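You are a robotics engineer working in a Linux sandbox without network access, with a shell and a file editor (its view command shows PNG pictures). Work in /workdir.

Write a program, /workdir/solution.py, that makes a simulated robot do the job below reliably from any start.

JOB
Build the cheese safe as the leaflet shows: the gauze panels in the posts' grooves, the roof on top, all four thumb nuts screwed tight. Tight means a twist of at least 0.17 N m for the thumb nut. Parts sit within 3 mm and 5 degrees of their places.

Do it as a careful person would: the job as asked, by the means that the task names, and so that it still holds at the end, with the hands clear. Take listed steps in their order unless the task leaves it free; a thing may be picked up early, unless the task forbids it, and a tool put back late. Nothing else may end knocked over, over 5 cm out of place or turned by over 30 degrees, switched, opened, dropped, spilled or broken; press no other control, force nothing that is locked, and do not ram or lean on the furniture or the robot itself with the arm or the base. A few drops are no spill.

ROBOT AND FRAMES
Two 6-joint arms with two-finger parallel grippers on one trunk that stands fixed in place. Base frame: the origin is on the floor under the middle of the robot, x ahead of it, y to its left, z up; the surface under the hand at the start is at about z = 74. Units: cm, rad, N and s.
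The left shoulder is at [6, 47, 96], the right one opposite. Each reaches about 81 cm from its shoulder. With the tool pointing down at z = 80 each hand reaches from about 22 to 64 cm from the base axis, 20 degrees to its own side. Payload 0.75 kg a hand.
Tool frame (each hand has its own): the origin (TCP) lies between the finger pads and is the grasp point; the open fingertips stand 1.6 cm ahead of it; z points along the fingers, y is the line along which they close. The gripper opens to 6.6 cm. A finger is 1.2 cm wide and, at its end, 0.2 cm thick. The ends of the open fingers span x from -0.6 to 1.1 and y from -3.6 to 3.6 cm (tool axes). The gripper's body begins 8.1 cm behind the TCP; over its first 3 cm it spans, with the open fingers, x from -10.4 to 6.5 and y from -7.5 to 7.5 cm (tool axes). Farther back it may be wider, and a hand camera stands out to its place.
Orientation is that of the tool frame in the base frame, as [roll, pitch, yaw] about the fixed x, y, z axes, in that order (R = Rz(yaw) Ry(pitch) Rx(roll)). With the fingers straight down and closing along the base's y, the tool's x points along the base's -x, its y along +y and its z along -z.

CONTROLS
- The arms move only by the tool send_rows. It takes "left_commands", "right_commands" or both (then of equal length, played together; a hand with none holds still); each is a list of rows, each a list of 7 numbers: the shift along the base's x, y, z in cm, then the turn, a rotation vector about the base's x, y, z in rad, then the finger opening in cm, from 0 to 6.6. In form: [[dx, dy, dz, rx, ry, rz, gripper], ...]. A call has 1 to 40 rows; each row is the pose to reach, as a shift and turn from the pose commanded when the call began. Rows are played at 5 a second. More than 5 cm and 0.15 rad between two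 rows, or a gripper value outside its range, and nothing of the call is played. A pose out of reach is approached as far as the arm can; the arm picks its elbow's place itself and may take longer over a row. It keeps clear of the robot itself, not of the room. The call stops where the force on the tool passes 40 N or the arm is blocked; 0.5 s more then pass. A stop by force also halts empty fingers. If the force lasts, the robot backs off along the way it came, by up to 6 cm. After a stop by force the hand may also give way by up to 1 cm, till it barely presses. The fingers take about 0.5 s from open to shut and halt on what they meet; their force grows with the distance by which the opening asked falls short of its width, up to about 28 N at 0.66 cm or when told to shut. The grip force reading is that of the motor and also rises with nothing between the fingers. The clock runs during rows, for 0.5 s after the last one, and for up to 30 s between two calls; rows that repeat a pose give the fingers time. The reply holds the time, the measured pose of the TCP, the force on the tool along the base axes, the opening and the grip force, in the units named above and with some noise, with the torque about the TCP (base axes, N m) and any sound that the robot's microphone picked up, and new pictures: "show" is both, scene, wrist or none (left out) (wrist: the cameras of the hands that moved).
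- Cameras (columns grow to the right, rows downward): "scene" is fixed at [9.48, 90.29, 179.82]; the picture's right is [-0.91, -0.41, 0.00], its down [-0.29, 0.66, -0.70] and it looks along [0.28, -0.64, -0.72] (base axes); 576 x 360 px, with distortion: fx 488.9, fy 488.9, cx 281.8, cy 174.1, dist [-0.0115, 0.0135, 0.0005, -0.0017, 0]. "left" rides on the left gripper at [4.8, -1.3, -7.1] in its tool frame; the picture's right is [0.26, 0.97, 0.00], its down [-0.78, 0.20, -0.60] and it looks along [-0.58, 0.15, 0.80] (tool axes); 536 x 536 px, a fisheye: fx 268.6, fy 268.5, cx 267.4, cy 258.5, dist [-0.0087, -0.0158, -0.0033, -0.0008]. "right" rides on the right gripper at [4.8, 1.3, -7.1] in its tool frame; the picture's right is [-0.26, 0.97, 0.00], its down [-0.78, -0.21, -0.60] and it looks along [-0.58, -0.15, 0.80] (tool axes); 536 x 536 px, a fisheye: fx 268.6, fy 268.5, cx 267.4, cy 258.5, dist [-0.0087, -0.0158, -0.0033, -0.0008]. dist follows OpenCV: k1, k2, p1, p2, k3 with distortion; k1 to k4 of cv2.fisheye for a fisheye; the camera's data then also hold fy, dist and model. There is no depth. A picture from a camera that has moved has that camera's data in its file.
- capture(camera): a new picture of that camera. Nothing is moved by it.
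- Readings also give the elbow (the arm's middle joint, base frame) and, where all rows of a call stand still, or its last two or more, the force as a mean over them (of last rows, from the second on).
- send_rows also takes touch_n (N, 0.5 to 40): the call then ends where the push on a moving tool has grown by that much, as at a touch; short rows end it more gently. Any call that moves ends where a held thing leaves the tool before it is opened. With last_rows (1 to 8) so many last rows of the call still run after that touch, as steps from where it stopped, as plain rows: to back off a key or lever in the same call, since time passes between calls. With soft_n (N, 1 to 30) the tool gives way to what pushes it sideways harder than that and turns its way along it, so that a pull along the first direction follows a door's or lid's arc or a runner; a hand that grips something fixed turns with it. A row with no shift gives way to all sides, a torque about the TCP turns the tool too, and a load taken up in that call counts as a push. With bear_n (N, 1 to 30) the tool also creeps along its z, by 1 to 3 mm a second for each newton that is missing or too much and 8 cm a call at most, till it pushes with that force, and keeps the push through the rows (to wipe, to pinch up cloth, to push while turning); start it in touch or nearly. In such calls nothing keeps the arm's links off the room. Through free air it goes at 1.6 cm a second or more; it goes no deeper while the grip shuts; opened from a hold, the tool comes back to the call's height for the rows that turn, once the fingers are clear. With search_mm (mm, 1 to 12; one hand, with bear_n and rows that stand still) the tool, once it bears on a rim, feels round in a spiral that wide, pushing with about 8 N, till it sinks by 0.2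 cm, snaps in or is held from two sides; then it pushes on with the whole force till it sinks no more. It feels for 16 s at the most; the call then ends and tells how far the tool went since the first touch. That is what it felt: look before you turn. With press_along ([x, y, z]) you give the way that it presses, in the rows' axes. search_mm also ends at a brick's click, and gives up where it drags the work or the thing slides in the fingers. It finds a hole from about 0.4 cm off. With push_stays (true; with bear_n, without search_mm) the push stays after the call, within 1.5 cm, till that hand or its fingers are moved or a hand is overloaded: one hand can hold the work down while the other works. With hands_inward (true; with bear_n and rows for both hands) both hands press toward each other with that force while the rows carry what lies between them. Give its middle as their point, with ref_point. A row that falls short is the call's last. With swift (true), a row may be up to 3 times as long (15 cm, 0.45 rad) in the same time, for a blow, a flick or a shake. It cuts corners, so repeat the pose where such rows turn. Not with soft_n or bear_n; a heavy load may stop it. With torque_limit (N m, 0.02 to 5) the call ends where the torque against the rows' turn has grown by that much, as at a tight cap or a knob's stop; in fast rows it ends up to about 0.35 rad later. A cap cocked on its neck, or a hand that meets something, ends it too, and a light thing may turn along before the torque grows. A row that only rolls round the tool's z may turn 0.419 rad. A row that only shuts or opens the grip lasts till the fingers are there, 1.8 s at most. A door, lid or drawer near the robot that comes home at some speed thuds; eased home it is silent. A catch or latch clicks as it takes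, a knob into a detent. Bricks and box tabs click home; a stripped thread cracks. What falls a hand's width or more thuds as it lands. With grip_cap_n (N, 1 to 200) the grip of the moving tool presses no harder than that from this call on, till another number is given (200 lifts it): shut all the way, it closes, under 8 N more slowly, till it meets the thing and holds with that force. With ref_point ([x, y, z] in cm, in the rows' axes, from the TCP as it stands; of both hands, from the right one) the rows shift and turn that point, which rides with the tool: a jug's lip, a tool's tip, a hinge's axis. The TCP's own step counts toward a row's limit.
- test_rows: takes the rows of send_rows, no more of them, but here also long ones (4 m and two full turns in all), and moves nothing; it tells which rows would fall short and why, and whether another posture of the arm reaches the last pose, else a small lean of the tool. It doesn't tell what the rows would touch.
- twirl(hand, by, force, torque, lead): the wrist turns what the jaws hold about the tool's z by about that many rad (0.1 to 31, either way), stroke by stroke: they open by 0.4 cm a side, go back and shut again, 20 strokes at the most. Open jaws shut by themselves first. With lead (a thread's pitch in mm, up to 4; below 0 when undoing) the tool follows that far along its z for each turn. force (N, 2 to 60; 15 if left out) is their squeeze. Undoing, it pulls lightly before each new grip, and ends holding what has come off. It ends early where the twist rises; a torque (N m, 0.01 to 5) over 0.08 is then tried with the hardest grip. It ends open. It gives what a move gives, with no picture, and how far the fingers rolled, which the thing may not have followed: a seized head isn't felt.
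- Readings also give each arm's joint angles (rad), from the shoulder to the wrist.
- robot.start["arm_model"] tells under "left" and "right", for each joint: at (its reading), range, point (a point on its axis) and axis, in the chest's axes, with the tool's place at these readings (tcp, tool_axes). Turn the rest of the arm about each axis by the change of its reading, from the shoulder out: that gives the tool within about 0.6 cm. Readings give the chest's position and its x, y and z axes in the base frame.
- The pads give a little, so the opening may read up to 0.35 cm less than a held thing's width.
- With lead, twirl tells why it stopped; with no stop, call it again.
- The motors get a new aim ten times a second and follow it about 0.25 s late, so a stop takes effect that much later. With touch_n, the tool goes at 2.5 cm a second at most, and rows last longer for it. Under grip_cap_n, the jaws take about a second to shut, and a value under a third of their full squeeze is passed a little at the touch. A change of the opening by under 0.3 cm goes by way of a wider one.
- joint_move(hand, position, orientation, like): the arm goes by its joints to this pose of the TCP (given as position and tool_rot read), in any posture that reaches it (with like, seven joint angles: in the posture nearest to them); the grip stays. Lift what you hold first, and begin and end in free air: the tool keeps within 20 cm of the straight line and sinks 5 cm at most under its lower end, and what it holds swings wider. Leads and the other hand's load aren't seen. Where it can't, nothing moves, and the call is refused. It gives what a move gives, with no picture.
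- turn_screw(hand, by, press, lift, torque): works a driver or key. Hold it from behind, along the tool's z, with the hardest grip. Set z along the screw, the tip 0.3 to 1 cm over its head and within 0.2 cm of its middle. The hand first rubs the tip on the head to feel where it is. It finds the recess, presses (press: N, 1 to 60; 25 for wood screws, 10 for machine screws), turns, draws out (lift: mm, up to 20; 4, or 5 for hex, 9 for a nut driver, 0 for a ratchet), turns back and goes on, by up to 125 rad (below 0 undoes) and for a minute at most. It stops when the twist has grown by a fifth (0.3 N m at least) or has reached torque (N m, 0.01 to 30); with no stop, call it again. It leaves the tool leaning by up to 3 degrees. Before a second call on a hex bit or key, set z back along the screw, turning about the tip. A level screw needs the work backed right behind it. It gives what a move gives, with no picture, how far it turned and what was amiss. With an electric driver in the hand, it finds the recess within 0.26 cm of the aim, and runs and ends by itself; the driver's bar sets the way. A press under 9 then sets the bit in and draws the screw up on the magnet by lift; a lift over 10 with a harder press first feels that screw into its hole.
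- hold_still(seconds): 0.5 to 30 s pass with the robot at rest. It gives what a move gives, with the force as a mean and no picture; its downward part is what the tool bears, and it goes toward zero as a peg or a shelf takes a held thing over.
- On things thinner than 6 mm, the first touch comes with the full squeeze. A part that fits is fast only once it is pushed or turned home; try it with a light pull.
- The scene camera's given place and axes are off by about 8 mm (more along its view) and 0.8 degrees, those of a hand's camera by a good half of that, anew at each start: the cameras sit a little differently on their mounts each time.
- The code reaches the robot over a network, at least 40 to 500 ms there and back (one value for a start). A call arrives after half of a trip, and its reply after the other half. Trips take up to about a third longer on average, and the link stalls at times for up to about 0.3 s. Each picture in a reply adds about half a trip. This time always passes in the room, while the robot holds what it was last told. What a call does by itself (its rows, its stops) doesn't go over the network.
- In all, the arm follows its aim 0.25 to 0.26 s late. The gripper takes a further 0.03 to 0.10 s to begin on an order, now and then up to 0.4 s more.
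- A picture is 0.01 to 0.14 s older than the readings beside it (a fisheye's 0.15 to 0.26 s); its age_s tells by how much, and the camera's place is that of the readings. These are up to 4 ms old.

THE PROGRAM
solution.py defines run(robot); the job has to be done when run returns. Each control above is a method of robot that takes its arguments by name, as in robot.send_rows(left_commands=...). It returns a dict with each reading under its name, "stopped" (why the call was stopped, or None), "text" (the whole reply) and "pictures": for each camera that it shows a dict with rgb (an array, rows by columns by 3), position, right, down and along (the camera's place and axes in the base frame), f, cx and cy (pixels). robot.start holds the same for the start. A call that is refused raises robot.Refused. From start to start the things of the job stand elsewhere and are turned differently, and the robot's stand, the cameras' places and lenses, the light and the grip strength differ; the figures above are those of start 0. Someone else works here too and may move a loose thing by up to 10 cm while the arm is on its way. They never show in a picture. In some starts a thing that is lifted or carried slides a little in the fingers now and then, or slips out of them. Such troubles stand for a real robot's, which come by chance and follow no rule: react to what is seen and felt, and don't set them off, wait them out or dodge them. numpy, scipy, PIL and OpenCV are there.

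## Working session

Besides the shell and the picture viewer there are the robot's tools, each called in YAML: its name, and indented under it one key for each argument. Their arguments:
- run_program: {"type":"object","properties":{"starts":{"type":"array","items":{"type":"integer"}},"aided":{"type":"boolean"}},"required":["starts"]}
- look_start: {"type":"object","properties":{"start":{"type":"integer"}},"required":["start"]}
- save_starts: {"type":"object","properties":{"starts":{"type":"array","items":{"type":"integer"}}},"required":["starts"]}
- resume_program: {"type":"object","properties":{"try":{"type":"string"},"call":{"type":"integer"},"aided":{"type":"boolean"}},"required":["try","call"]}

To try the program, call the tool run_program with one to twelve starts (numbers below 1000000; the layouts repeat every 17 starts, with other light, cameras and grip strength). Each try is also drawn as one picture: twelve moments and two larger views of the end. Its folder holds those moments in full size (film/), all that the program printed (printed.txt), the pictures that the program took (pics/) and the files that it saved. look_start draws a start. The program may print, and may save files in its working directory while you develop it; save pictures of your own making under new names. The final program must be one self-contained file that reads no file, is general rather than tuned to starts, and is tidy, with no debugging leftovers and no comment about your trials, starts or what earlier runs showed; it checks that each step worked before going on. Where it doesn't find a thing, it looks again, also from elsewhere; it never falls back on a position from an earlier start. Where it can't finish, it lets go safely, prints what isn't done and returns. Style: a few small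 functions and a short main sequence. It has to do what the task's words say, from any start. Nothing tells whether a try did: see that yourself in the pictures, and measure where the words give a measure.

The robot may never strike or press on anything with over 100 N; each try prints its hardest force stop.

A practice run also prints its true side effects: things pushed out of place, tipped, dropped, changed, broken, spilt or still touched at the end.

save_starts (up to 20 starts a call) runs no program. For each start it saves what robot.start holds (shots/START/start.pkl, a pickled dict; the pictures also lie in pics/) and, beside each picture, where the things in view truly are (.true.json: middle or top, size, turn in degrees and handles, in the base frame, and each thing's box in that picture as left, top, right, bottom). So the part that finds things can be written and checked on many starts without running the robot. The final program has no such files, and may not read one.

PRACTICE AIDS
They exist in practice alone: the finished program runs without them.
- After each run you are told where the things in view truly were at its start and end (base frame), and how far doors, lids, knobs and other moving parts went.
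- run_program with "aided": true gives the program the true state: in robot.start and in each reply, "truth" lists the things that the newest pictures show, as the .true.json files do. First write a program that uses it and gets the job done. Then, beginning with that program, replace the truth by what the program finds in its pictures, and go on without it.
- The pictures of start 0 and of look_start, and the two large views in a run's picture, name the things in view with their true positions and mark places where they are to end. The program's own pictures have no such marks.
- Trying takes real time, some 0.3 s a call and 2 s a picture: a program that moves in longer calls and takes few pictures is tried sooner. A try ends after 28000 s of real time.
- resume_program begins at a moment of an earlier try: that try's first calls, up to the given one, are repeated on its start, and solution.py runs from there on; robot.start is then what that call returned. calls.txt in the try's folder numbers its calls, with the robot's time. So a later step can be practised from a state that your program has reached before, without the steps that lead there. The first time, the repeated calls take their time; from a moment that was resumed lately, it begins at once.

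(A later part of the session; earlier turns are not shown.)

```bash
cd /workdir; cat dev/job.py
```

```text
# ---------------------------------------------------------------- choosing grips

def obstacles(bench, place, *but):
    """Points on the edges of the things round a place."""
    eye = place + (0, 0, 100)
    points = np.concatenate([np.r_[b.outline(eye, 0.02)[0], apply(b.T, b.points)] for b in bench.things(*but)])
    return points[np.linalg.norm(points - place, axis=1) < 24]


def clearance(T, opening, points):
    """About how near the hand at T comes to the points."""
    x, y, z = apply(inv(T), points).T
    body = np.max([np.abs(x + 1.95) - 8.45, np.abs(y) - 7.5, z + 8.1], 0)
    camera = np.max([np.abs(x - 5) - 2, np.abs(y) - 3.5, z + 5.8], 0)
    fingers = np.max([np.abs(x - 0.2) - 1.1 + 0.3 * z, np.abs(y) - opening / 2 - 0.9 + 0.45 * z, z - 1.6], 0)
    return np.min([body, camera, fingers + 0.5], initial=9)


def effort(arm, T, lift, opening, points):
    """The cost of working at T and of lifting straight up from there; over 100 where it cannot be done."""
    cost = arm.strain(T)
    if cost < 100:
        room = clearance(T, opening, points)
        cost += arm.strain(raised(T, lift)) + 20 * (1 + T[2, 2]) + 100 * (room < 0.3) + 10 * max(0, 1.5 - room)
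    return cost


def ways_to_hold(bench, part, T, depth, more=np.zeros((0, 3))):
    """For each arm and grip, the least effort of handling the part at T, and the turn of the part that gives it."""
    points = np.r_[obstacles(bench, T[:3, 3], part), more]
    turns = [pose(R=rot_z(2 * PI * k / part.turns)) for k in range(part.turns)]
    costs = np.array([[[effort(arm, T @ turn @ grip, depth + 1, part.opening, points) for turn in turns]
                       for grip in part.grips] for arm in bench.arms])
    return costs.min(2), np.array(turns)[costs.argmin(2)]


def route(bench, part, goals, stages=(), upright=False):
    """The cheapest way to a goal, with a new grip at a stage where needed: its cost, and the first leg's
    arm, grip on the part, seat, and grip on the seat."""
    def ways(seat):
        return ways_to_hold(bench, part, seat.T, seat.depth)

    here, turn = ways_to_hold(bench, part, part.T, part.seat.depth)
    legs = [(seat, *ways(seat)) for seat in goals]
    for _, costs, _ in legs if upright else ():
        costs[:, 1:] += 100
    if min((here + costs).min() for _, costs, _ in legs) > 25:
        last = np.min([costs for _, costs, _ in legs], 0)
        legs += [(seat, costs + 15 + (costs + last).min(), turns) for seat in stages for costs, turns in [ways(seat)]]
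    seat, costs, turns = min(legs, key=lambda leg: (here + leg[1]).min())
    a, g = np.unravel_index((here + costs).argmin(), here.shape)
    return (here + costs).min(), bench.arms[a], turn[a, g] @ part.grips[g], seat, turns[a, g] @ inv(turn[a, g])


# ---------------------------------------------------------------- picking and putting

# A panel's shift along its side, how far its first and its second end are outside their grooves, and its height.
LATCHING = ((-0.95, 0.3, 2.2, 1.5), (-0.95, 0.3, 2.2, -0.8), (0, 0.3, 2.1, -0.8), (0, -0.35, 1.9, -0.8), (1.0, 0.1, 1.9, -0.8),
            (1.0, 0, 0.3, -0.8), (0, 0, 0.3, -0.8), (0, -0.1, -0.4, -0.8), (0, 0.35, 0.35, -1.0), (0, 0, 0, -2.5))
RETRIES = ((0, 0), (0, 0), (0, 0.1), (0, -0.1), (0.1, 0), (-0.1, 0), (0, 0), (0.1, 0.17), (-0.1, -0.17), (0, 0))


def approach(bench, arm, body, grip, opening):
    """Hover over a grip and look. True if the body shows there; else it is looked for and False returned."""
    before = body.T
    bench.travel(arm, arm.column(body.T @ grip, (body.T @ grip)[2, 3] + 5)[-1], opening=opening, look=True)
    if body.root in bench.look(arm, body)[1]:
        return np.linalg.norm((body.T @ grip - before @ grip)[:3, 3]) < 2.0
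    bench.travel(arm, arm.column(body.T @ grip, bench.top() + 14)[-1], look=True)
    if body.root not in bench.look(arm, body)[1]:
        body.root.found = False
        bench.survey()
    if not body.root.found:
        raise Failure('the %s is lost' % body.root.name)
    return False


def pick(bench, arm, part, grip):
    """Grip a part. False if it is not in the fingers then."""
    if not approach(bench, arm, part, grip, part.opening):
        return False
    arm.move(*arm.line(part.T @ grip), speed=0.5)
    arm.grip(0)
    note('say', 'pick', part.name, arm.hand, untwist(inv(part.T @ grip) @ arm.tool.T), arm.gap)  # DEV
    part.root.doubt(NUDGED)
    if abs(arm.gap - part.width) > 0.25:
        arm.grip(part.opening)
        return False
    shift = untwist(inv(arm.tool.T) @ part.T @ grip) * (1, 0, 1, 0, 1, 0)
    part.seat = Seat(part.parent, part.state, part.seat.depth)
    part.put(arm.tool.T @ twist(shift) @ inv(grip), arm.tool, sigmas(0.15, 0.1, 0.02, 0.03))
    arm.held = part
    lift = part.seat.depth + 1
    arm.move(*arm.line(raised(arm.tool.T, lift)), speed=0.4)
    return True


def entry(bench, part, seat):
    """Poses in the seat's frame that lead a part in. A panel sinks between the posts at a slant; then each end in turn
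    tips its post back a little and sweeps across it, so that the groove drops over the edge."""
    if seat not in bench.grooves:
        return [pose((0, 0, seat.depth + z)) for z in (1.6, 0.7, -0.9 if seat.depth else -0.15)]
    return [pose((x, -(first + second) / 2, seat.depth + z), rot_z((second - first) / np.ptp(part.points[:, 0])))
            for x, first, second, z in LATCHING]


def post_lean(bench, arm, groove):
    """How far the tops of the posts beside a panel are out of place, as the other hand sees them."""
    posts = sorted(bench.posts, key=lambda post: abs(flat(post.T) - flat(groove.T)))[:2]
    for post in posts:
        post.doubt(sigmas(0, 0, 0.05, 0.02))
    bench.look(bench.watch(arm, groove.T[:3, 3]), bench.base)
    lean = max(np.hypot(*apply(inv(post.seat.T) @ post.T, (0, 0, POST_HEIGHT))[:2]) for post in posts)
    note('say', 'post lean', lean, ['%.2f/%d' % (p.score, p.count) for p in posts])  # DEV
    for post in posts:
        post.put(post.seat.T, bench.base, SEATED)
    return lean


def lower(bench, arm, seat, turn):
    """Line the held part up over its seat, see that it enters, and push it home."""
    part, steps = arm.held, entry(bench, arm.held, seat)

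    def goal(step):
        return seat.T @ step @ turn @ inv(part.state)

    def miss():
        return abs(flat(part.T) - flat(seat.T))

    def observe(slid, turned):
        part.loosen(slid, turned)
        bench.look(arm, seat.parent)
        if part is bench.roof:
            bench.look(bench.watch(arm, seat.T[:3, 3]), seat.parent)
        note('say', 'at', part.name, untwist(inv(seat.T) @ part.T @ inv(turn)), part.height(seat), 'in hand', inv(part.state)[:3, 3], 'lean %.0f' % np.degrees(np.arccos(-part.state[2, 2])), '%.2f' % part.score, arm.gap, arm.reply[arm.hand + '_contact_force'])  # DEV

    def sinks(path, speed, halts=False):
        arm.move(*map(goal, path), speed=speed, free=False, look=True, halts=halts)
        observe(0.05, 0.06)
        return part.height(seat) < max(path[-1][2, 3] + 0.55, 0.35) and miss() < (0.22 if seat in bench.studs else 1)

    def enters(shift, doubt):
        if seat in bench.grooves:
            return sinks([shift @ step for step in steps], 0.4, True) and post_lean(bench, arm, seat) < doubt
        return sinks([shift @ step for step in steps], 0.15)

    for attempt, (x, y) in enumerate(RETRIES):
        if miss() > 3:
            bench.travel(arm, arm.nearest(goal(steps[0]), REACH - 0.5), look=True)
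        else:
            arm.move(raised(arm.tool.T, (seat.T @ steps[0] - part.T)[2, 3]), goal(steps[0]), speed=0.5, look=True, halts=True)
        observe(0.25, 0.04)
        if miss() < 3 and enters(pose((x, y, 0)), 0.27 + 0.08 * attempt):
            if not seat.depth or sinks([pose((0, 0, z)) for z in np.linspace(steps[-1][2, 3], -0.35, 5)[1:]], 0.35):
                return
        if seat.parent:
            seat.parent.root.doubt(NUDGED)
    raise Failure('the %s does not go into its place' % part.name)


def release(bench, arm, seat, turn):
    """Let go of the held part in its seat, rise, and see that it is there."""
    part, arm.held = arm.held, None
    arm.grip(part.opening)
    part.put(seat.T @ turn, seat.parent, SEATED if seat.depth else sigmas(0.12, 0.02, 0.001, 0))
    part.seat = seat
    part.root.doubt(NUDGED)
    for rise in (6, 6):
        arm.move(*arm.column(arm.tool.T, arm.tool.T[2, 3] + rise), speed=0.6, look=True)
        bench.look(arm, part)
        note('say', 'placed', untwist(inv(seat.T @ turn) @ part.T), part.score, part.count)  # DEV
        if part.score > 0.17:
            return
    raise Slipped('the %s is not where it was put' % part.name)


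def retrieve(bench, arm, part, seats):
    """Find a part that has fallen: at one of the seats, or lying about."""
    part.lose()
    near = [seat for seat in seats if abs(flat(seat.T) - flat(part.T)) < 4]
    bench.travel(arm, arm.column(arm.tool.T, bench.top() + 12)[-1], opening=OPEN, look=True)
    view = bench.look(arm)[0]
    for seat in near:
        part.put(raised(seat.T, min(seat.depth / 2, 0.8)), seat.parent, sigmas(0.5, 0.7, 0.05, 0.06) if seat.depth else ASTRAY)
        if lock(view, [part], 0.45):
            part.seat = seat
            return
        part.lose()
    bench.scan(arm)
    bench.survey()
    if not part.found:
        raise Failure('the %s fell and cannot be found' % part.name)


def bring(bench, part, goals, stages=(), upright=False, finish=release):
    """Move a part to one of the goals, and finish there."""
    for _ in range(9):
        cost, arm, grip, seat, turn = route(bench, part, goals, stages, upright)
        note('say', 'route', part.name, cost, arm.hand, 'lean', np.degrees(np.arccos(-grip[2, 2])), seat.T[:3, 3], seat in goals)  # DEV
        if cost > 100:
            raise Failure('the %s cannot be reached' % part.name)
        try:
            if pick(bench, arm, part, grip):
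                lower(bench, arm, seat, turn)
                if seat in goals:
                    return finish(bench, arm, seat, turn)
                release(bench, arm, seat, turn)
        except Slipped:
            note('say', 'SLIPPED')  # DEV
            retrieve(bench, arm, part, (part.seat, Seat(seat.parent, seat.state @ turn, seat.depth)))
    raise Failure('the %s could not be moved' % part.name)


# ---------------------------------------------------------------- sliding the base to where the arms can build on it

WALL_OPENING = 2.5


def cells(places):
    """The map's cells at places given as x + iy."""
    return tuple(np.clip(np.round((part - GRID[0, 0, k]) / CELL).astype(int), 0, GRID.shape[k] - 1)
                 for k, part in enumerate((places.real, places.imag)))


def room_round(bodies):
    """For each cell, about how far it is from the bodies."""
    points = np.dstack([GRID, np.full(GRID.shape[:2], TABLE_Z + 0.4)])
    return np.min([b.gap(points) for b in bodies], 0)


def front_edge(bench):
    """Where the table begins, but never close to the robot's stand."""
    x, band = GRID[:, 0, 0], bench.bare[:, np.abs(GRID[0, :, 1] - 5) < 35]
    beyond = (x < 40) & (8 * (band > 0).sum(1) < (band < 0).sum(1))
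    return np.max(x[beyond] + CELL, initial=21)


def overreach(hand, place, z, along=0, lean=0.0):
    """The cost of the stretch for work at a place, with the tool leaning either way along a line."""
    radius = np.min([abs(place + s * along * HAND * np.sin(lean) - complex(*shoulder(hand)[:2])) for s in (-1, 1)], 0)
    stretch = np.hypot(radius, z + HAND * np.cos(lean) - shoulder(hand)[2])
    return np.maximum(stretch - 55, 0) ** 2 + 30 * np.maximum(stretch - 58, 0) ** 2


def from_base(points, place, turn):
    """How far points lie from the base if it stands at that place and turn."""
    p = (points - place) / turn
    return np.hypot(np.maximum(abs(p.real) - 10.7, 0), np.maximum(abs(p.imag) - 8.7, 0))


def choose_site(bench):
    """The best pose for the base that it can be slid to, what is gained by that, and the nuts that are in the way."""
    start, yaw = flat(bench.base.T), heading(bench.base.T)
    x, y, angle = np.reshape(np.meshgrid(np.arange(-24, 9), np.arange(-15, 25), np.radians(np.arange(-90, 91, 10))), (3, -1, 1))
    place, turn = start + x + 1j * y, np.exp(1j * (yaw + angle))
    corners = CORNERS @ (1, 1j)
    sides = np.roll(corners, -1) - corners
    studs = np.min([overreach(hand, place + turn * corners, 90.5) for hand in SIDE], 0)
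    panels = overreach('left', place + turn * (corners + sides / 2), 96.5, turn * sides / abs(sides), 0.2)
    roof = np.min([overreach('right', place, 91.5, turn, lean) + 25 * lean for lean in (0.35, 0.52, 0.7)], 0)
    inside = (place + turn * corners).real.min(1) - front_edge(bench)
    cost = (studs + panels).sum(1) + roof[:, 0] + np.maximum(3.5 - inside, 0) ** 2 / 2 + 30 * np.maximum(0.5 - inside, 0) ** 2
    cost += 0.05 * np.hypot(x, y)[:, 0] + abs(angle[:, 0])
    rim = (corners[:, None] + sides[:, None] * np.arange(8) / 8).ravel()
    rim = rim.real * 10.7 / 8.5 + 1j * rim.imag * 8.7 / 6.5
    room, outer = room_round(bench.large[1:]), (start + np.exp(1j * yaw) * rim).real.max()
    nuts = [nut for nut in bench.nuts if nut.found]
    in_way = np.zeros((len(place), len(nuts)), bool)
    for share in (0.3, 0.5, 0.7, 0.85, 1):
        at, by = start + share * (place - start), np.exp(1j * (yaw + share ** 2 * angle))
        least = room[cells(at + by * rim)].min(1)
        cost += 4 * np.maximum(1 + share - least, 0) ** 2 + 150 * (least < 0.1) + np.maximum((at + by * rim).real.max(1) - outer, 0) ** 2
        in_way |= from_base(np.array([flat(nut.T) for nut in nuts]), at, by) < (2 if share < 1 else 4.5)
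    best = (cost + 6 * in_way.sum(1)).argmin()
    stay = (abs(x) + abs(y) + abs(angle)).argmin()
    note('say', 'site', place[best], np.degrees(yaw + angle[best]), cost[best], cost[stay], 'edge', front_edge(bench), studs[best], panels[best])  # DEV
    site = pose((place[best, 0].real, place[best, 0].imag, bench.base.T[2, 3]), rot_z(yaw + angle[best, 0]))
    return site, cost[stay] - cost[best], [nut for nut, near in zip(nuts, in_way[best]) if near]


def free_spots(bench, near, site, count=10):
    """Seats on bare table, clear of the things and of the base's site, nearest first."""
    places = GRID @ (1, 1j)
    free = cv2.erode((bench.bare > 0).astype(np.uint8), np.ones((13, 13))) & (room_round(bench.large) > 5) & (room_round(bench.nuts) > 5)
    free &= from_base(places, flat(site), np.exp(1j * heading(site))) > 11
    spots = sorted(places[::10, ::10][free[::10, ::10] > 0], key=lambda p: abs(p - flat(near.T)))
    return [Seat(None, pose((p.real, p.imag, TABLE_Z))) for p in spots[:count]]


def on_way(start, end, share):
    """A pose on the base's way: it moves off first and turns later."""
    return pose(start[:3, 3] + share * (end - start)[:3, 3], rot_z(heading(start) + share ** 2 * heading(end @ inv(start))))


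def wall_grip(bench, site):
    """The arm and the grip on the thin wall beside a socket that get the base farthest on its way, and how far."""
    shares, options = np.linspace(0, 1, 5), []
    stops, points = [on_way(bench.base.T, site, share) for share in shares], obstacles(bench, bench.base.T[:3, 3], bench.base)
    for corner, out in ((corner, np.sign(corner) * axis) for corner in CORNERS for axis in np.eye(2)):
        for grip in grips(0, np.degrees(np.arctan2(out[1], out[0])) + np.array([-90, 90]), (0, 10), back=0.26, up=0.77):
            grip = pose(np.r_[corner + 1.52 * out, 0]) @ grip
            for arm in bench.arms:
                costs = np.maximum.accumulate([effort(arm, T @ grip, 1.5, WALL_OPENING, points) for T in stops])[1:]
                costs += 100 * np.cumsum(np.abs(np.diff([arm.angles(T @ grip)[5] for T in stops])) > 2)
                options += [(cost + 80 * (1 - share), arm, grip, T) for cost, share, T in zip(costs, shares[1:], stops[1:])]
    cost, arm, grip, end = min(options, key=lambda option: option[0])
    note('say', 'slide', cost, np.linalg.norm(end - site), arm.hand, grip[:3, 3])  # DEV
    if cost > 100:
        raise Failure('the base cannot be reached')
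    return arm, grip, end


def slide(bench, site):
    """Pinch the base at a socket and slide it toward the site."""
    base = bench.base
    arm, grip, end = wall_grip(bench, site)
    if not approach(bench, arm, base, grip, WALL_OPENING):
        return
    arm.move(*arm.line(raised(base.T @ grip, 1.5)), base.T @ grip, speed=0.3, free=False)
    note('say', 'in', untwist(inv(base.T @ grip) @ arm.tool.T))  # DEV
    if (arm.tool.T - base.T @ grip)[2, 3] < 0.35:
        arm.grip(0)
        goal = raised(arm.tool.T, 0.15)
        for _ in range(3):
            start, hold = base.T, inv(base.T) @ arm.tool.T
            poses = [on_way(start, end, share) @ inv(start) @ goal for share in np.linspace(0.1, 1, 10)]
            if np.linalg.norm(untwist(inv(start) @ end) * (1, 1, 0, 0, 0, 10)) < 0.7 or arm.strain(poses[-1]) > 100:
                break
            goal = poses[-1]
            arm.move(*poses, speed=0.5, free=False, look=True)
            T = arm.tool.T @ inv(hold)
            base.put(pose(np.r_[T[:2, 3], start[2, 3]], rot_z(heading(T))), None, ASTRAY)
            bench.look(arm, base)
            note('say', 'slid', untwist(inv(end) @ T), untwist(inv(end) @ base.T), arm.gap, arm.reply[arm.hand + '_contact_force'])  # DEV
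        arm.ease()
        arm.grip(WALL_OPENING)
        base.doubt(ASTRAY)
    arm.move(*arm.line(raised(arm.tool.T, 1.5)), *arm.column(raised(arm.tool.T, 1.5), bench.top() + 8), speed=0.6, look=True)
    bench.look(arm, base)


def hemmed_in(bench, nut):
    """Whether the finished safe would keep the hands from a nut."""
    safe = apply(bench.base.T, np.mgrid[-10.7:10.7:12j, -8.7:8.7:10j, 0:11:7j].reshape(3, -1).T)
    return ways_to_hold(bench, nut, nut.T, 0, safe)[0].min() > ways_to_hold(bench, nut, nut.T, 0)[0].min() + 30


def place_base(bench):
    """Slide the base within reach if it is not, and take the nuts out of its way."""
    if len(bench.vacant(bench.sockets)) < 4:  # DEV
        return  # DEV
    for _ in range(10):
        site, gain, in_way = choose_site(bench)
        if gain <= 4:
            site, in_way = bench.base.T, [nut for nut in bench.nuts if nut.found and hemmed_in(bench, nut)]
        if in_way:
            bring(bench, in_way[0], free_spots(bench, in_way[0], site))
        elif gain > 4:
            slide(bench, site)
        else:
            return
    raise Failure('the base could not be brought within reach')


# ---------------------------------------------------------------- the leaflet's steps

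ROLL, FREE_RUN, TWIST, PITCH = 2.85, 32.0, 0.2, 0.1
SHOW = {}  # DEV


def find_parts(bench):
    bench.survey(6)
    if any(not body.found for body in bench.large):
        raise Failure('some things are not to be seen: ' + ', '.join(body.name for body in bench.missing()))


def set_posts(bench):
    for socket in bench.vacant(bench.sockets):
        stages = [Seat(bench.base, s.state @ pose(R=rot_z(k * PI / 2)), s.depth)
                  for s in bench.vacant(bench.sockets) if s is not socket for k in range(4)]
        post = min((p for p in bench.posts if p.seat not in bench.sockets), key=lambda p: route(bench, p, [socket], stages[-4:])[0])
        bring(bench, post, [socket], stages)
        note('state', bench)  # DEV


def set_panels(bench):
    for groove in bench.vacant(bench.grooves):
        long = abs(groove.state[1, 3]) > 1
        bring(bench, next(p for p in bench.panels if p.seat not in bench.grooves and (p.points.max(0)[0] > 7) == long), [groove])
        note('state', bench)  # DEV


def set_roof(bench):
    if bench.vacant([bench.crown]):
        bring(bench, bench.roof, [bench.crown])


def rolled(arm, start, angle, step=0.41):
    """Commands that only roll the hand, clockwise as seen from above for a positive angle."""
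    return [start @ pose(R=rot_z(a)) for a in np.linspace(0, angle, int(abs(angle) / step) + 2)]


def stroke(arm, nut):
    """Turn the gripped nut on, with a light push: fast while it runs free, slowly where it may seat. Gives the angle."""
    before, free = arm.roll, FREE_RUN - nut.turned
    angle, step = (min(ROLL - before, free), 0.41) if free > 0.5 else (min(ROLL - before, 3.8), 0.1)
    arm.send(rolled(arm, raised(arm.neutral(), -0.25), angle, step), torque_limit=TWIST, **SHOW)
    nut.turned += arm.roll - before
    note('nut', 'stroke %.2f' % nut.turned, arm, nut)  # DEV
    return arm.roll - before


def regrip(arm, nut, T):
    """Open, come back to the pose T, roll the hand back and shut."""
    q = np.r_[arm.angles(T)[:5], arm.joints.q[5]]
    aims = [arm.aim] + rolled(arm, fk(arm.hand, q + np.mean(arm.play(q), 0)), -ROLL - arm.roll)
    arm.send(aims + aims[-1:], [nut.opening] * len(aims) + [0])
    note('nut', 'regrip', arm, nut)  # DEV


def screw_down(arm, nut, T):
    """Turn a nut till it twice in a row stops the twist. False if the grip is lost or it never does."""
    level, resisted = T[2, 3], False
    for _ in range(16):
        if arm.roll > ROLL - 0.6:
            regrip(arm, nut, T)
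            T = raised(T, 0.6 * (level - arm.tool.T[2, 3]))
        if abs(arm.gap - nut.width) > 0.3:
            return False
        angle = stroke(arm, nut)
        stopped = 'torque' in (arm.stopped or '')
        if stopped and resisted and angle < 0.5:
            return True
        resisted = stopped
    return False


def start_nut(bench, arm, seat, turn):
    """Turn the nut that has been set on its stud into the thread."""
    arm.held.turned = 0.0
    stroke(arm, arm.held)
    release(bench, arm, seat, raised(turn, -0.1))


def tighten(bench, nut):
    for _ in range(4):
        costs, turns = ways_to_hold(bench, nut, nut.T, 0)
        a = costs[:, 0].argmin()
        arm, grip = bench.arms[a], turns[a, 0] @ nut.grips[0]
        if approach(bench, arm, nut, grip, nut.opening):
            T = pose(np.r_[nut.T[:2, 3], bench.crown.T[2, 3] + ROOF_THICKNESS + 1.9], (nut.T @ grip)[:3, :3])
            arm.move(*arm.line(T), speed=0.5)
            arm.grip(0)
            tight = screw_down(arm, nut, T)
            note('after', bench, arm, nut)  # DEV
            arm.held = nut
            release(bench, arm, nut.seat, pose((0, 0, max(-0.05 - nut.turned * PITCH / 2 / PI, ROOF_THICKNESS - STUD_HEIGHT))))
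            if tight:
                return
    raise Failure('a thumb nut does not come tight')


def start_nuts(bench):
    bench.survey()
    if bench.missing():
        raise Failure('a thumb nut is not to be seen')
    stages = [Seat(bench.roof, pose((x, y, ROOF_THICKNESS))) for x in (-3.5, 3.5) for y in (-5.5, 5.5)]
    for stud in bench.vacant(bench.studs):
        nut = min((n for n in bench.nuts if n.seat not in bench.studs), key=lambda n: abs(flat(n.T) - flat(stud.T)))
        bring(bench, nut, [stud], stages, upright=True, finish=start_nut)
        note('state', bench)  # DEV


def tighten_nuts(bench):
    for k in (0, 2, 1, 3):
        tighten(bench, next(nut for nut in bench.nuts if nut.seat is bench.studs[k]))


def let_go(bench):
    """Put back what a hand still holds, or else set it down where it is, and take both hands away."""
    for arm in sorted(bench.arms, key=lambda arm: not arm.held):
        try:
            if arm.held:
                lower(bench, arm, arm.held.seat, np.eye(4))
        except Failure:
            if arm.held:
                arm.move(*arm.line(raised(arm.tool.T, TABLE_Z - arm.held.T[2, 3])), speed=0.3, free=False, touch_n=15)
        if arm.held or arm.opening < 2:
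            arm.held = None
            arm.grip(4)
        bench.park(arm)


def main(robot):
    bench = Bench(robot)
    steps = [('finding the parts', find_parts), ('placing the base', place_base), ('the posts', set_posts), ('the panels', set_panels),
             ('the roof', set_roof), ('starting the nuts', start_nuts), ('tightening the nuts', tighten_nuts)]
    if note('resume', bench):  # DEV
        steps.pop(0)  # DEV
    try:
        while steps:
            steps[0][1](bench)
            steps.pop(0)
            note('state', bench)  # DEV
    except (Failure, robot.Refused) as reason:
        print('Stopped, as %s. Not done: %s.' % (reason, ', '.join(name for name, _ in steps)))
    let_go(bench)
```

```bash
cd /workdir; cat dev/arm.py dev/bench.py
```

```text
# ---------------------------------------------------------------- one arm

MOUNT = dict(left=(4.78, -1.26, -7.03, -0.5441, -0.4185, 1.264), right=(4.83, 1.25, -7.01, -0.4485, -0.5822, 1.7588))
SWAY = sigmas(0.06, 0.06, 0.002, 0.002)
OPEN, REACH, EASY_REACH = 6.6, 59.3, 57.5


class Failure(Exception):
    """A step did not work."""


class Slipped(Failure):
    """The part has left the fingers."""


def row_length(a, b):
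    """The step between two poses, as a share of the longest row."""
    step = untwist(inv(a) @ b)
    return max(np.linalg.norm(step[:3]) / 4.8, np.linalg.norm(step[3:]) / 0.146, 1e-4)


def between(a, b, count):
    return [a @ twist(untwist(inv(a) @ b) * (k + 1) / count) for k in range(count)]


class Arm:
    """Moves the true tool, as calibrated by the pictures, and makes up for the friction in the joints."""

    def __init__(self, robot, belief, hand):
        self.robot, self.hand, self.opening, self.held, self.stopped = robot, hand, OPEN, None, None
        self.joints = Joints(belief, hand)
        self.tool = Frame(belief, np.eye(4), self.joints, SWAY)
        self.camera = Frame(belief, twist(MOUNT[hand]), self.tool, sigmas(0.4, 0.4, 0.012, 0.012))
        self.fingers = [Body(belief, 'finger', finger_shape(s), parent=self.tool) for s in (-1, 1)]
        self.read(robot.start)
        self.aim, self.samples = self.neutral(), 0

    def read(self, reply):
        q = ik(self.hand, read_tool(reply, self.hand))
        keep = np.exp(-np.linalg.norm(q - self.joints.q) / 0.4)
        self.tool.state = twist(keep * untwist(self.tool.state))
        self.tool.doubt(SWAY * np.sqrt(1 - keep ** 2), keep)
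        self.joints.q, self.reply, self.gap = q, reply, reply[self.hand + '_finger_gap']
        self.roll = SIDE[self.hand] * q[5]
        for side, finger in zip((-1, 1), self.fingers):
            finger.state = pose((0, side * self.gap / 2, 0))

    def neutral(self):
        """The command that keeps the arm where it is without a push."""
        return fk(self.hand, self.joints.q + np.mean(self.play(self.joints.q), 0))

    def ease(self):
        self.send(between(self.aim, self.neutral(), 2 + int(row_length(self.aim, self.neutral()))))

    def angles(self, T):
        return ik(self.hand, T @ inv(self.tool.state)) - self.joints.state

    def wrist(self, T):
        return T[:3, 3] - HAND * T[:3, 2] - shoulder(self.hand)

    def strain(self, T):
        """Near zero for an easy pose; over 100 for one past the reach or a joint's end, or too near the robot's stand."""
        stretch = np.linalg.norm(self.wrist(T))
        if stretch > REACH:
            return 100 + stretch
        q = self.angles(T)
        room = min((q - LOW).min(), (HIGH - q).min())
        stand = (T[2, 3] < 86.5) * (19.8 + 3.2 * abs(T[0, 1]) + 7 * T[0, 2] + 0.5 * (85 - T[2, 3]) - T[0, 3])
        return max(0, stretch - 55.5) ** 2 + 6 * max(0, stand) ** 2 + 100 * (room < 0.06) + 10 * max(0, 0.3 - room) + 0.2 * abs(q[5])

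    def nearest(self, T, reach=EASY_REACH):
        """The pose, drawn in toward the shoulder as far as the reach demands."""
        w = self.wrist(T)
        share = np.sqrt(max(reach ** 2 - w[2] ** 2, 1)) / np.hypot(*w[:2])
        return pose(np.r_[w[:2], 0] * min(0, share - 1)) @ T

    def play(self, q):
        """How far each joint's command leads the joint while it falls, and while it rises."""
        radius = np.hypot(*self.wrist(fk(self.hand, q))[:2])
        return 1e-3 * np.array([[-1.8, -4 - 0.85 * radius, -11.5, -1.9, -4, -2.8], [1.8, 4 - 0.2 * radius, 2.2, 1.9, 4, 2.8]])

    def send(self, aims, opening=None, **options):
        openings = np.broadcast_to(self.opening if opening is None else opening, len(aims))
        rows = [[*(T[:3, 3] - self.aim[:3, 3]), *rotvec(T[:3, :3] @ self.aim[:3, :3].T), o] for T, o in zip(aims, openings)]
        self.aim, self.opening = aims[-1], openings[-1]
        self.read(self.robot.send_rows(**{self.hand + '_commands': np.array(rows).tolist()}, **options))
        self.stopped = self.reply['stopped'] or ('out of reach' if 'out of reach' in self.reply['text'] else None)
        if self.stopped:
            self.aim, self.samples = self.neutral(), 0
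        if self.held and abs(self.gap - self.held.width) > 0.35:
            part, self.held = self.held, None
            raise Slipped('the %s slipped out of the fingers' % part.name)

    def paced(self, stops, speed):
        """Joint angles, row by row, that pass through the stops and start and end gently."""
        poses = [fk(self.hand, q) for q in stops]
        mark = np.cumsum([0] + [row_length(a, b) for a, b in zip(poses, poses[1:])])
        count = int(1.25 * mark[-1] / speed) + 4
        pace = np.minimum(np.minimum(np.arange(count), np.arange(count)[::-1]) + 0.5, 3.5)
        return np.transpose([np.interp(np.cumsum(pace) / pace.sum(), mark / mark[-1], column) for column in stops.T])

    def course(self, goals):
        """Commands that lead the joints through the given angles, and the way each joint goes last."""
        q, lead, way, aims = self.joints.q, ik(self.hand, self.aim) - self.joints.q, np.zeros(6), [self.aim]
        for goal in goals:
            moves = np.abs(goal - q) > 3e-4
            way = np.where(moves, np.sign(goal - q), way)
            lead, q = np.where(way == 0, lead, np.where(way < 0, *self.play(goal))), np.where(moves, goal, q)
            aim = fk(self.hand, q + lead)
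            aims += between(aims[-1], aim, int(row_length(aims[-1], aim)) + 1)
        return aims[1:], way

    def move(self, *poses, speed=1.0, opening=None, free=True, look=False, halts=False, **options):
        """Go through the poses. free: nothing is touched at the end, so the joints' lead can be taken as usual."""
        before = self.joints.q
        stops = np.array([before] + [np.clip(self.angles(T), LOW + 0.03, HIGH - 0.03) for T in poses])
        legs = [stops[k:k + 2] for k in range(len(poses))] if halts else [stops]
        aims, way = self.course(np.concatenate([self.paced(leg, speed) for leg in legs]))
        aims += aims[-1:] * (1 + look)
        for first in range(0, len(aims), 40):
            last = first + 40 >= len(aims)
            self.send(aims[first:first + 40], opening, **options, **({'show': 'wrist'} if look and last else {}))
            if self.stopped:
                return False
        q = self.joints.q
        lead, usual = ik(self.hand, self.aim) - q, np.where(way < 0, *self.play(q))
        note('move', self, poses[-1], way, lead, usual)  # DEV
        if free:
            self.samples += 1
            gain = max(1 / self.samples, 0.15) * (way != 0) * (np.abs(q - before) > 3e-3)
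            self.aim = fk(self.hand, q + lead + gain * (usual - lead))
        return True

    def line(self, T):
        """Poses on the straight line from the tool to T."""
        return between(self.tool.T, T, 1 + int(2.5 * row_length(self.tool.T, T)))

    def column(self, T, z):
        """Poses from T up to the level z, as straight up as the reach allows."""
        reach, height = max(EASY_REACH, np.linalg.norm(self.wrist(T))), max(z - T[2, 3], 0)
        return [self.nearest(raised(T, h), reach) for h in np.linspace(0, height, 1 + int(np.ceil(height / 3)))]

    def bearing(self, T):
        """A pose as its place, its yaw from the arm's direction, and its lean."""
        R = rot_z(-self.direction(T[:3, 3])) @ T[:3, :3]
        return np.r_[T[:3, 3], np.arctan2(-R[0, 1], R[1, 1]), -np.arcsin(R[2, 0])]

    def direction(self, point):
        return np.arctan2(*(point - shoulder(self.hand))[1::-1])

    def way(self, T, z):
        """Poses that lead up to the level z, across with the load kept level, and down to T."""
        up, back = self.column(self.tool.T, z), self.column(T, z)
        across = np.linspace(self.bearing(up[-1]), self.bearing(back[-1]), 9)[1:-1]
        return up[1:] + [self.nearest(pose(b[:3], down(self.direction(b[:3]) + b[3], b[4]))) for b in across] + back[::-1]

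    def grip(self, opening, **options):
        self.send([self.aim] * 2, opening, **options)

    def view(self):
        """A picture from where the arm rests."""
        if self.hand not in (self.reply.get('pictures') or {}) or self.reply is self.robot.start:
            self.send([self.aim], show='wrist')
        picture, self.reply = self.reply['pictures'][self.hand], dict(self.reply, pictures=None)
        return View(picture, self.camera)


# ---------------------------------------------------------------- the bench and what stands on it

SEATED, NUDGED, ASTRAY = sigmas(0.08, 0.05, 0.01, 0.015), sigmas(0.1, 0.003, 0, 0.01), sigmas(0.6, 0.02, 0.001, 0.06)
LOOKOUTS = (((38, 14, 105), -20, 0), ((52, 20, 104), 10, 15), ((38, 42, 104), -100, -5),
            ((56, 42, 103), -20, 15), ((30, 22, 104), -70, -5), ((42, 2, 103), -45, 25))


def grips(height, yaws, leans, back=0.0, up=0.0):
    return [pose((0, 0, height), down(np.radians(yaw), np.radians(lean))) @ pose((-back, 0, -up)) for yaw in yaws for lean in leans]


# For each kind of part: its grips, its width between the fingers, and in how many turns it looks the same.
HANDLING = dict(post=(grips(8.6, (0, 90, 180, 270), (0, 12, 24, 36), back=0.3), 2.3, 1),
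                panel=(grips(9.1, [0], (0, 10, 20)), 0.5, 2),
                roof=(grips(2.9, [0], (0, 10, 20, 30, 40)), 1.8, 2),
                nut=(grips(0.85, [0], [0], up=1.1) + grips(0.85, [0], (15, 30, 40), back=0.3, up=1.1), 2.25, 12))


class Seat:
    """A pose for a part, on a parent body or in the room, and how deep the part goes in there."""

    def __init__(self, parent, state, depth=0.0):
        self.parent, self.state, self.depth = parent, state, depth

    @property
    def T(self):
        return self.parent.T @ self.state if self.parent else self.state


class Part(Body):
    """A body that is handled, and the seat that it is in."""

    def __init__(self, belief, name, solids, seat=Seat(None, pose((0, 0, TABLE_Z)))):
        super().__init__(belief, name, solids, seat.state, seat.parent, SEATED)
        self.seat, (self.grips, self.width, self.turns) = seat, HANDLING[name]
        self.opening, self.turned = self.width + 1.7, 0.0

    def loosen(self, shift, turn):
        """Allow for the part having slid and turned between the fingers."""
        self.doubt(np.array([shift, 0.02, shift, 0.005, turn, 0.005]), about=inv(self.state))

    def lose(self):
        """Forget where the part is."""
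        self.seat = Seat(None, pose(np.r_[self.T[:2, 3], TABLE_Z]))
        self.state, self.parent, self.found = self.seat.state, None, False

    def height(self, seat):
        """How far the highest corner of its foot is from home in the seat."""
        lowest = self.points[:, 2].min()
        return apply(inv(seat.T) @ self.T, self.points[self.points[:, 2] == lowest])[:, 2].max() - lowest


class Bench:
    """The arms, the things on the table, and a map of where the table shows bare."""

    def __init__(self, robot):
        self.belief = belief = Belief()
        self.arms = [Arm(robot, belief, hand) for hand in SIDE]
        self.base = Body(belief, 'base', BASE, pose((0, 0, TABLE_Z + 2)))
        post_holder = Body(belief, 'post holder', POST_HOLDER, pose((0, 0, TABLE_Z + 2), rot_z(-PI / 2)))
        panel_holder = Body(belief, 'panel holder', PANEL_HOLDER, pose((0, 0, TABLE_Z + 2.2), rot_z(-PI / 2)))
        self.posts = [Part(belief, 'post', POST, Seat(post_holder, pose((x, 0, 0)), 1.3)) for x in POST_SLOTS]
        self.panels = [Part(belief, 'panel', panel_shape(n), Seat(panel_holder, pose((0, y, -1.7)), 1.7)) for y, n in PANEL_SLOTS]
        self.roof, self.nuts = Part(belief, 'roof', ROOF), [Part(belief, 'nut', NUT) for _ in range(4)]
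        self.large, self.bare = [self.base, panel_holder, self.roof, post_holder], np.zeros(GRID.shape[:2])
        self.sockets = [Seat(self.base, pose(np.r_[CORNERS[k], 0], rot_z(k * PI / 2)), 1.3) for k in range(4)]
        self.grooves = [Seat(self.base, pose(np.r_[CORNERS[k] + CORNERS[k - 3], 0] / 2, rot_z(k * PI / 2)), POST_HEIGHT) for k in range(4)]
        self.crown = Seat(self.base, pose((0, 0, POST_HEIGHT)), STUD_HEIGHT)
        self.studs = [Seat(self.base, pose(np.r_[corner, POST_HEIGHT + STUD_HEIGHT])) for corner in CORNERS]

    def vacant(self, seats):
        """The seats that hold no part yet, the farthest from the left shoulder first."""
        taken = [b.seat for b in self.belief.frames if isinstance(b, Part)]
        return sorted((s for s in seats if s not in taken), key=lambda s: -np.linalg.norm(s.T[:3, 3] - shoulder('left')))

    def things(self, *but):
        return [b for b in self.belief.bodies() if b.name != 'finger' and b not in but]

    def top(self):
        """The level above all that stands on the table."""
        return max([TABLE_Z + 13.5] + [apply(b.T, b.points)[:, 2].max() for b in self.things() if b.root.parent is None])

    def look(self, arm, wanted=None):
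        """Fit what is near to a new picture, and search it for the wanted thing if that is not in its place."""
        view = arm.view()
        note('before', self, arm)  # DEV
        arm.joints.doubt(np.full(6, 3e-4))
        if arm.gap > 0.3:
            lock(view, arm.fingers)
        roots = [b for b in self.things() if b.root is b and np.linalg.norm((b.T - arm.tool.T)[:2, 3]) < 3 * b.points.max() + 8]
        wanted = wanted and wanted.root
        shown = []
        for body in sorted(roots, key=lambda b: (b.name == 'nut', b is not wanted)):
            body.doubt(NUDGED / 10)
            if lock(view, body.family()) or (body is wanted or body.parent) and self.recover(view, body):
                shown.append(body)
        note('view', view, arm, roots, shown)  # DEV
        return view, shown

    def recover(self, view, body):
        """Find a thing again that has been moved, or has slid in the fingers."""
        saved = self.belief.save()
        body.loosen(0.5, 0.2) if body.parent else body.doubt(ASTRAY)
        if lock(view, body.family(), 0.45):
            return True
        self.belief.restore(saved)
        if body.name == 'nut' and not body.parent:
            return find_nut(view, body, body.T[:3, 3], 14)
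        return not body.parent and search(view, body, 14)

    def missing(self):
        return [b for b in self.large + self.nuts if not b.found]

    def survey(self, least=0):
        """Look round with both hands from at least so many places, and from more as long as something is missing."""
        stops = [(arm, *lookout) for half in (LOOKOUTS[:3], LOOKOUTS[3:]) for arm in self.arms for lookout in half]
        for k, (arm, (x, y, z), yaw, lean) in enumerate(stops):
            if k < least or self.missing():
                side = -SIDE[arm.hand]
                self.travel(arm, pose((x, side * y, z), down(np.radians(side * yaw), np.radians(lean))), look=True)
                self.scan(arm)

    def scan(self, arm):
        view, shown = self.look(arm)
        for body in self.large:
            if not body.found:
                search(view, body, 200)
            elif body not in shown and not body.parent and not lock(view, body.family(), 0.45):
                search(view, body, 14)
        levels = [(np.array([40, 0, TABLE_Z]), 200)] + [(apply(self.roof.T, (0, 0, ROOF_THICKNESS)), 14)] * bool(self.roof.parent)
        for nut in self.nuts:
            if not nut.found and not any(find_nut(view, nut, *level) for level in levels):
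                break
        f, seen = from_above(view, TABLE_Z, covered(view, self.belief.bodies()))
        self.bare += seen * np.where(could_be('table', f), 1, -1)
        note('view', view, arm, self.large + self.nuts, [b for b in self.large + self.nuts if b.found])  # DEV

    def travel(self, arm, T, **options):
        """Take the hand to T over the top of everything, with the other hand out of the way."""
        for other in self.arms:
            if other is not arm:
                self.park(other)
        hang = -(apply(arm.held.T, arm.held.points) - arm.tool.T[:3, 3])[:, 2].min() if arm.held else 0
        if not arm.move(*arm.way(T, self.top() + max(hang, 2) + 2.5), **options):
            raise Failure('the %s arm was stopped on its way: %s' % (arm.hand, arm.stopped))

    def watch(self, worker, place):
        """The other hand, set to look at a place from its own side."""
        arm = next(other for other in self.arms if other is not worker)
        yaw = arm.direction(place)
        post = pose(np.r_[place[:2] - 21 * rot_z(yaw)[:2, 0], 102], down(yaw, 0.7))
        if np.linalg.norm((arm.tool.T - post)[:3, 3]) > 3:
            arm.move(*arm.way(post, 100), look=True)
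        return arm

    def park(self, arm):
        rest = pose((27, -45 * SIDE[arm.hand], 101), down(0))
        if np.linalg.norm((arm.tool.T - rest)[:3, 3]) > 5:
            arm.move(*arm.way(rest, self.top() + 5))
```

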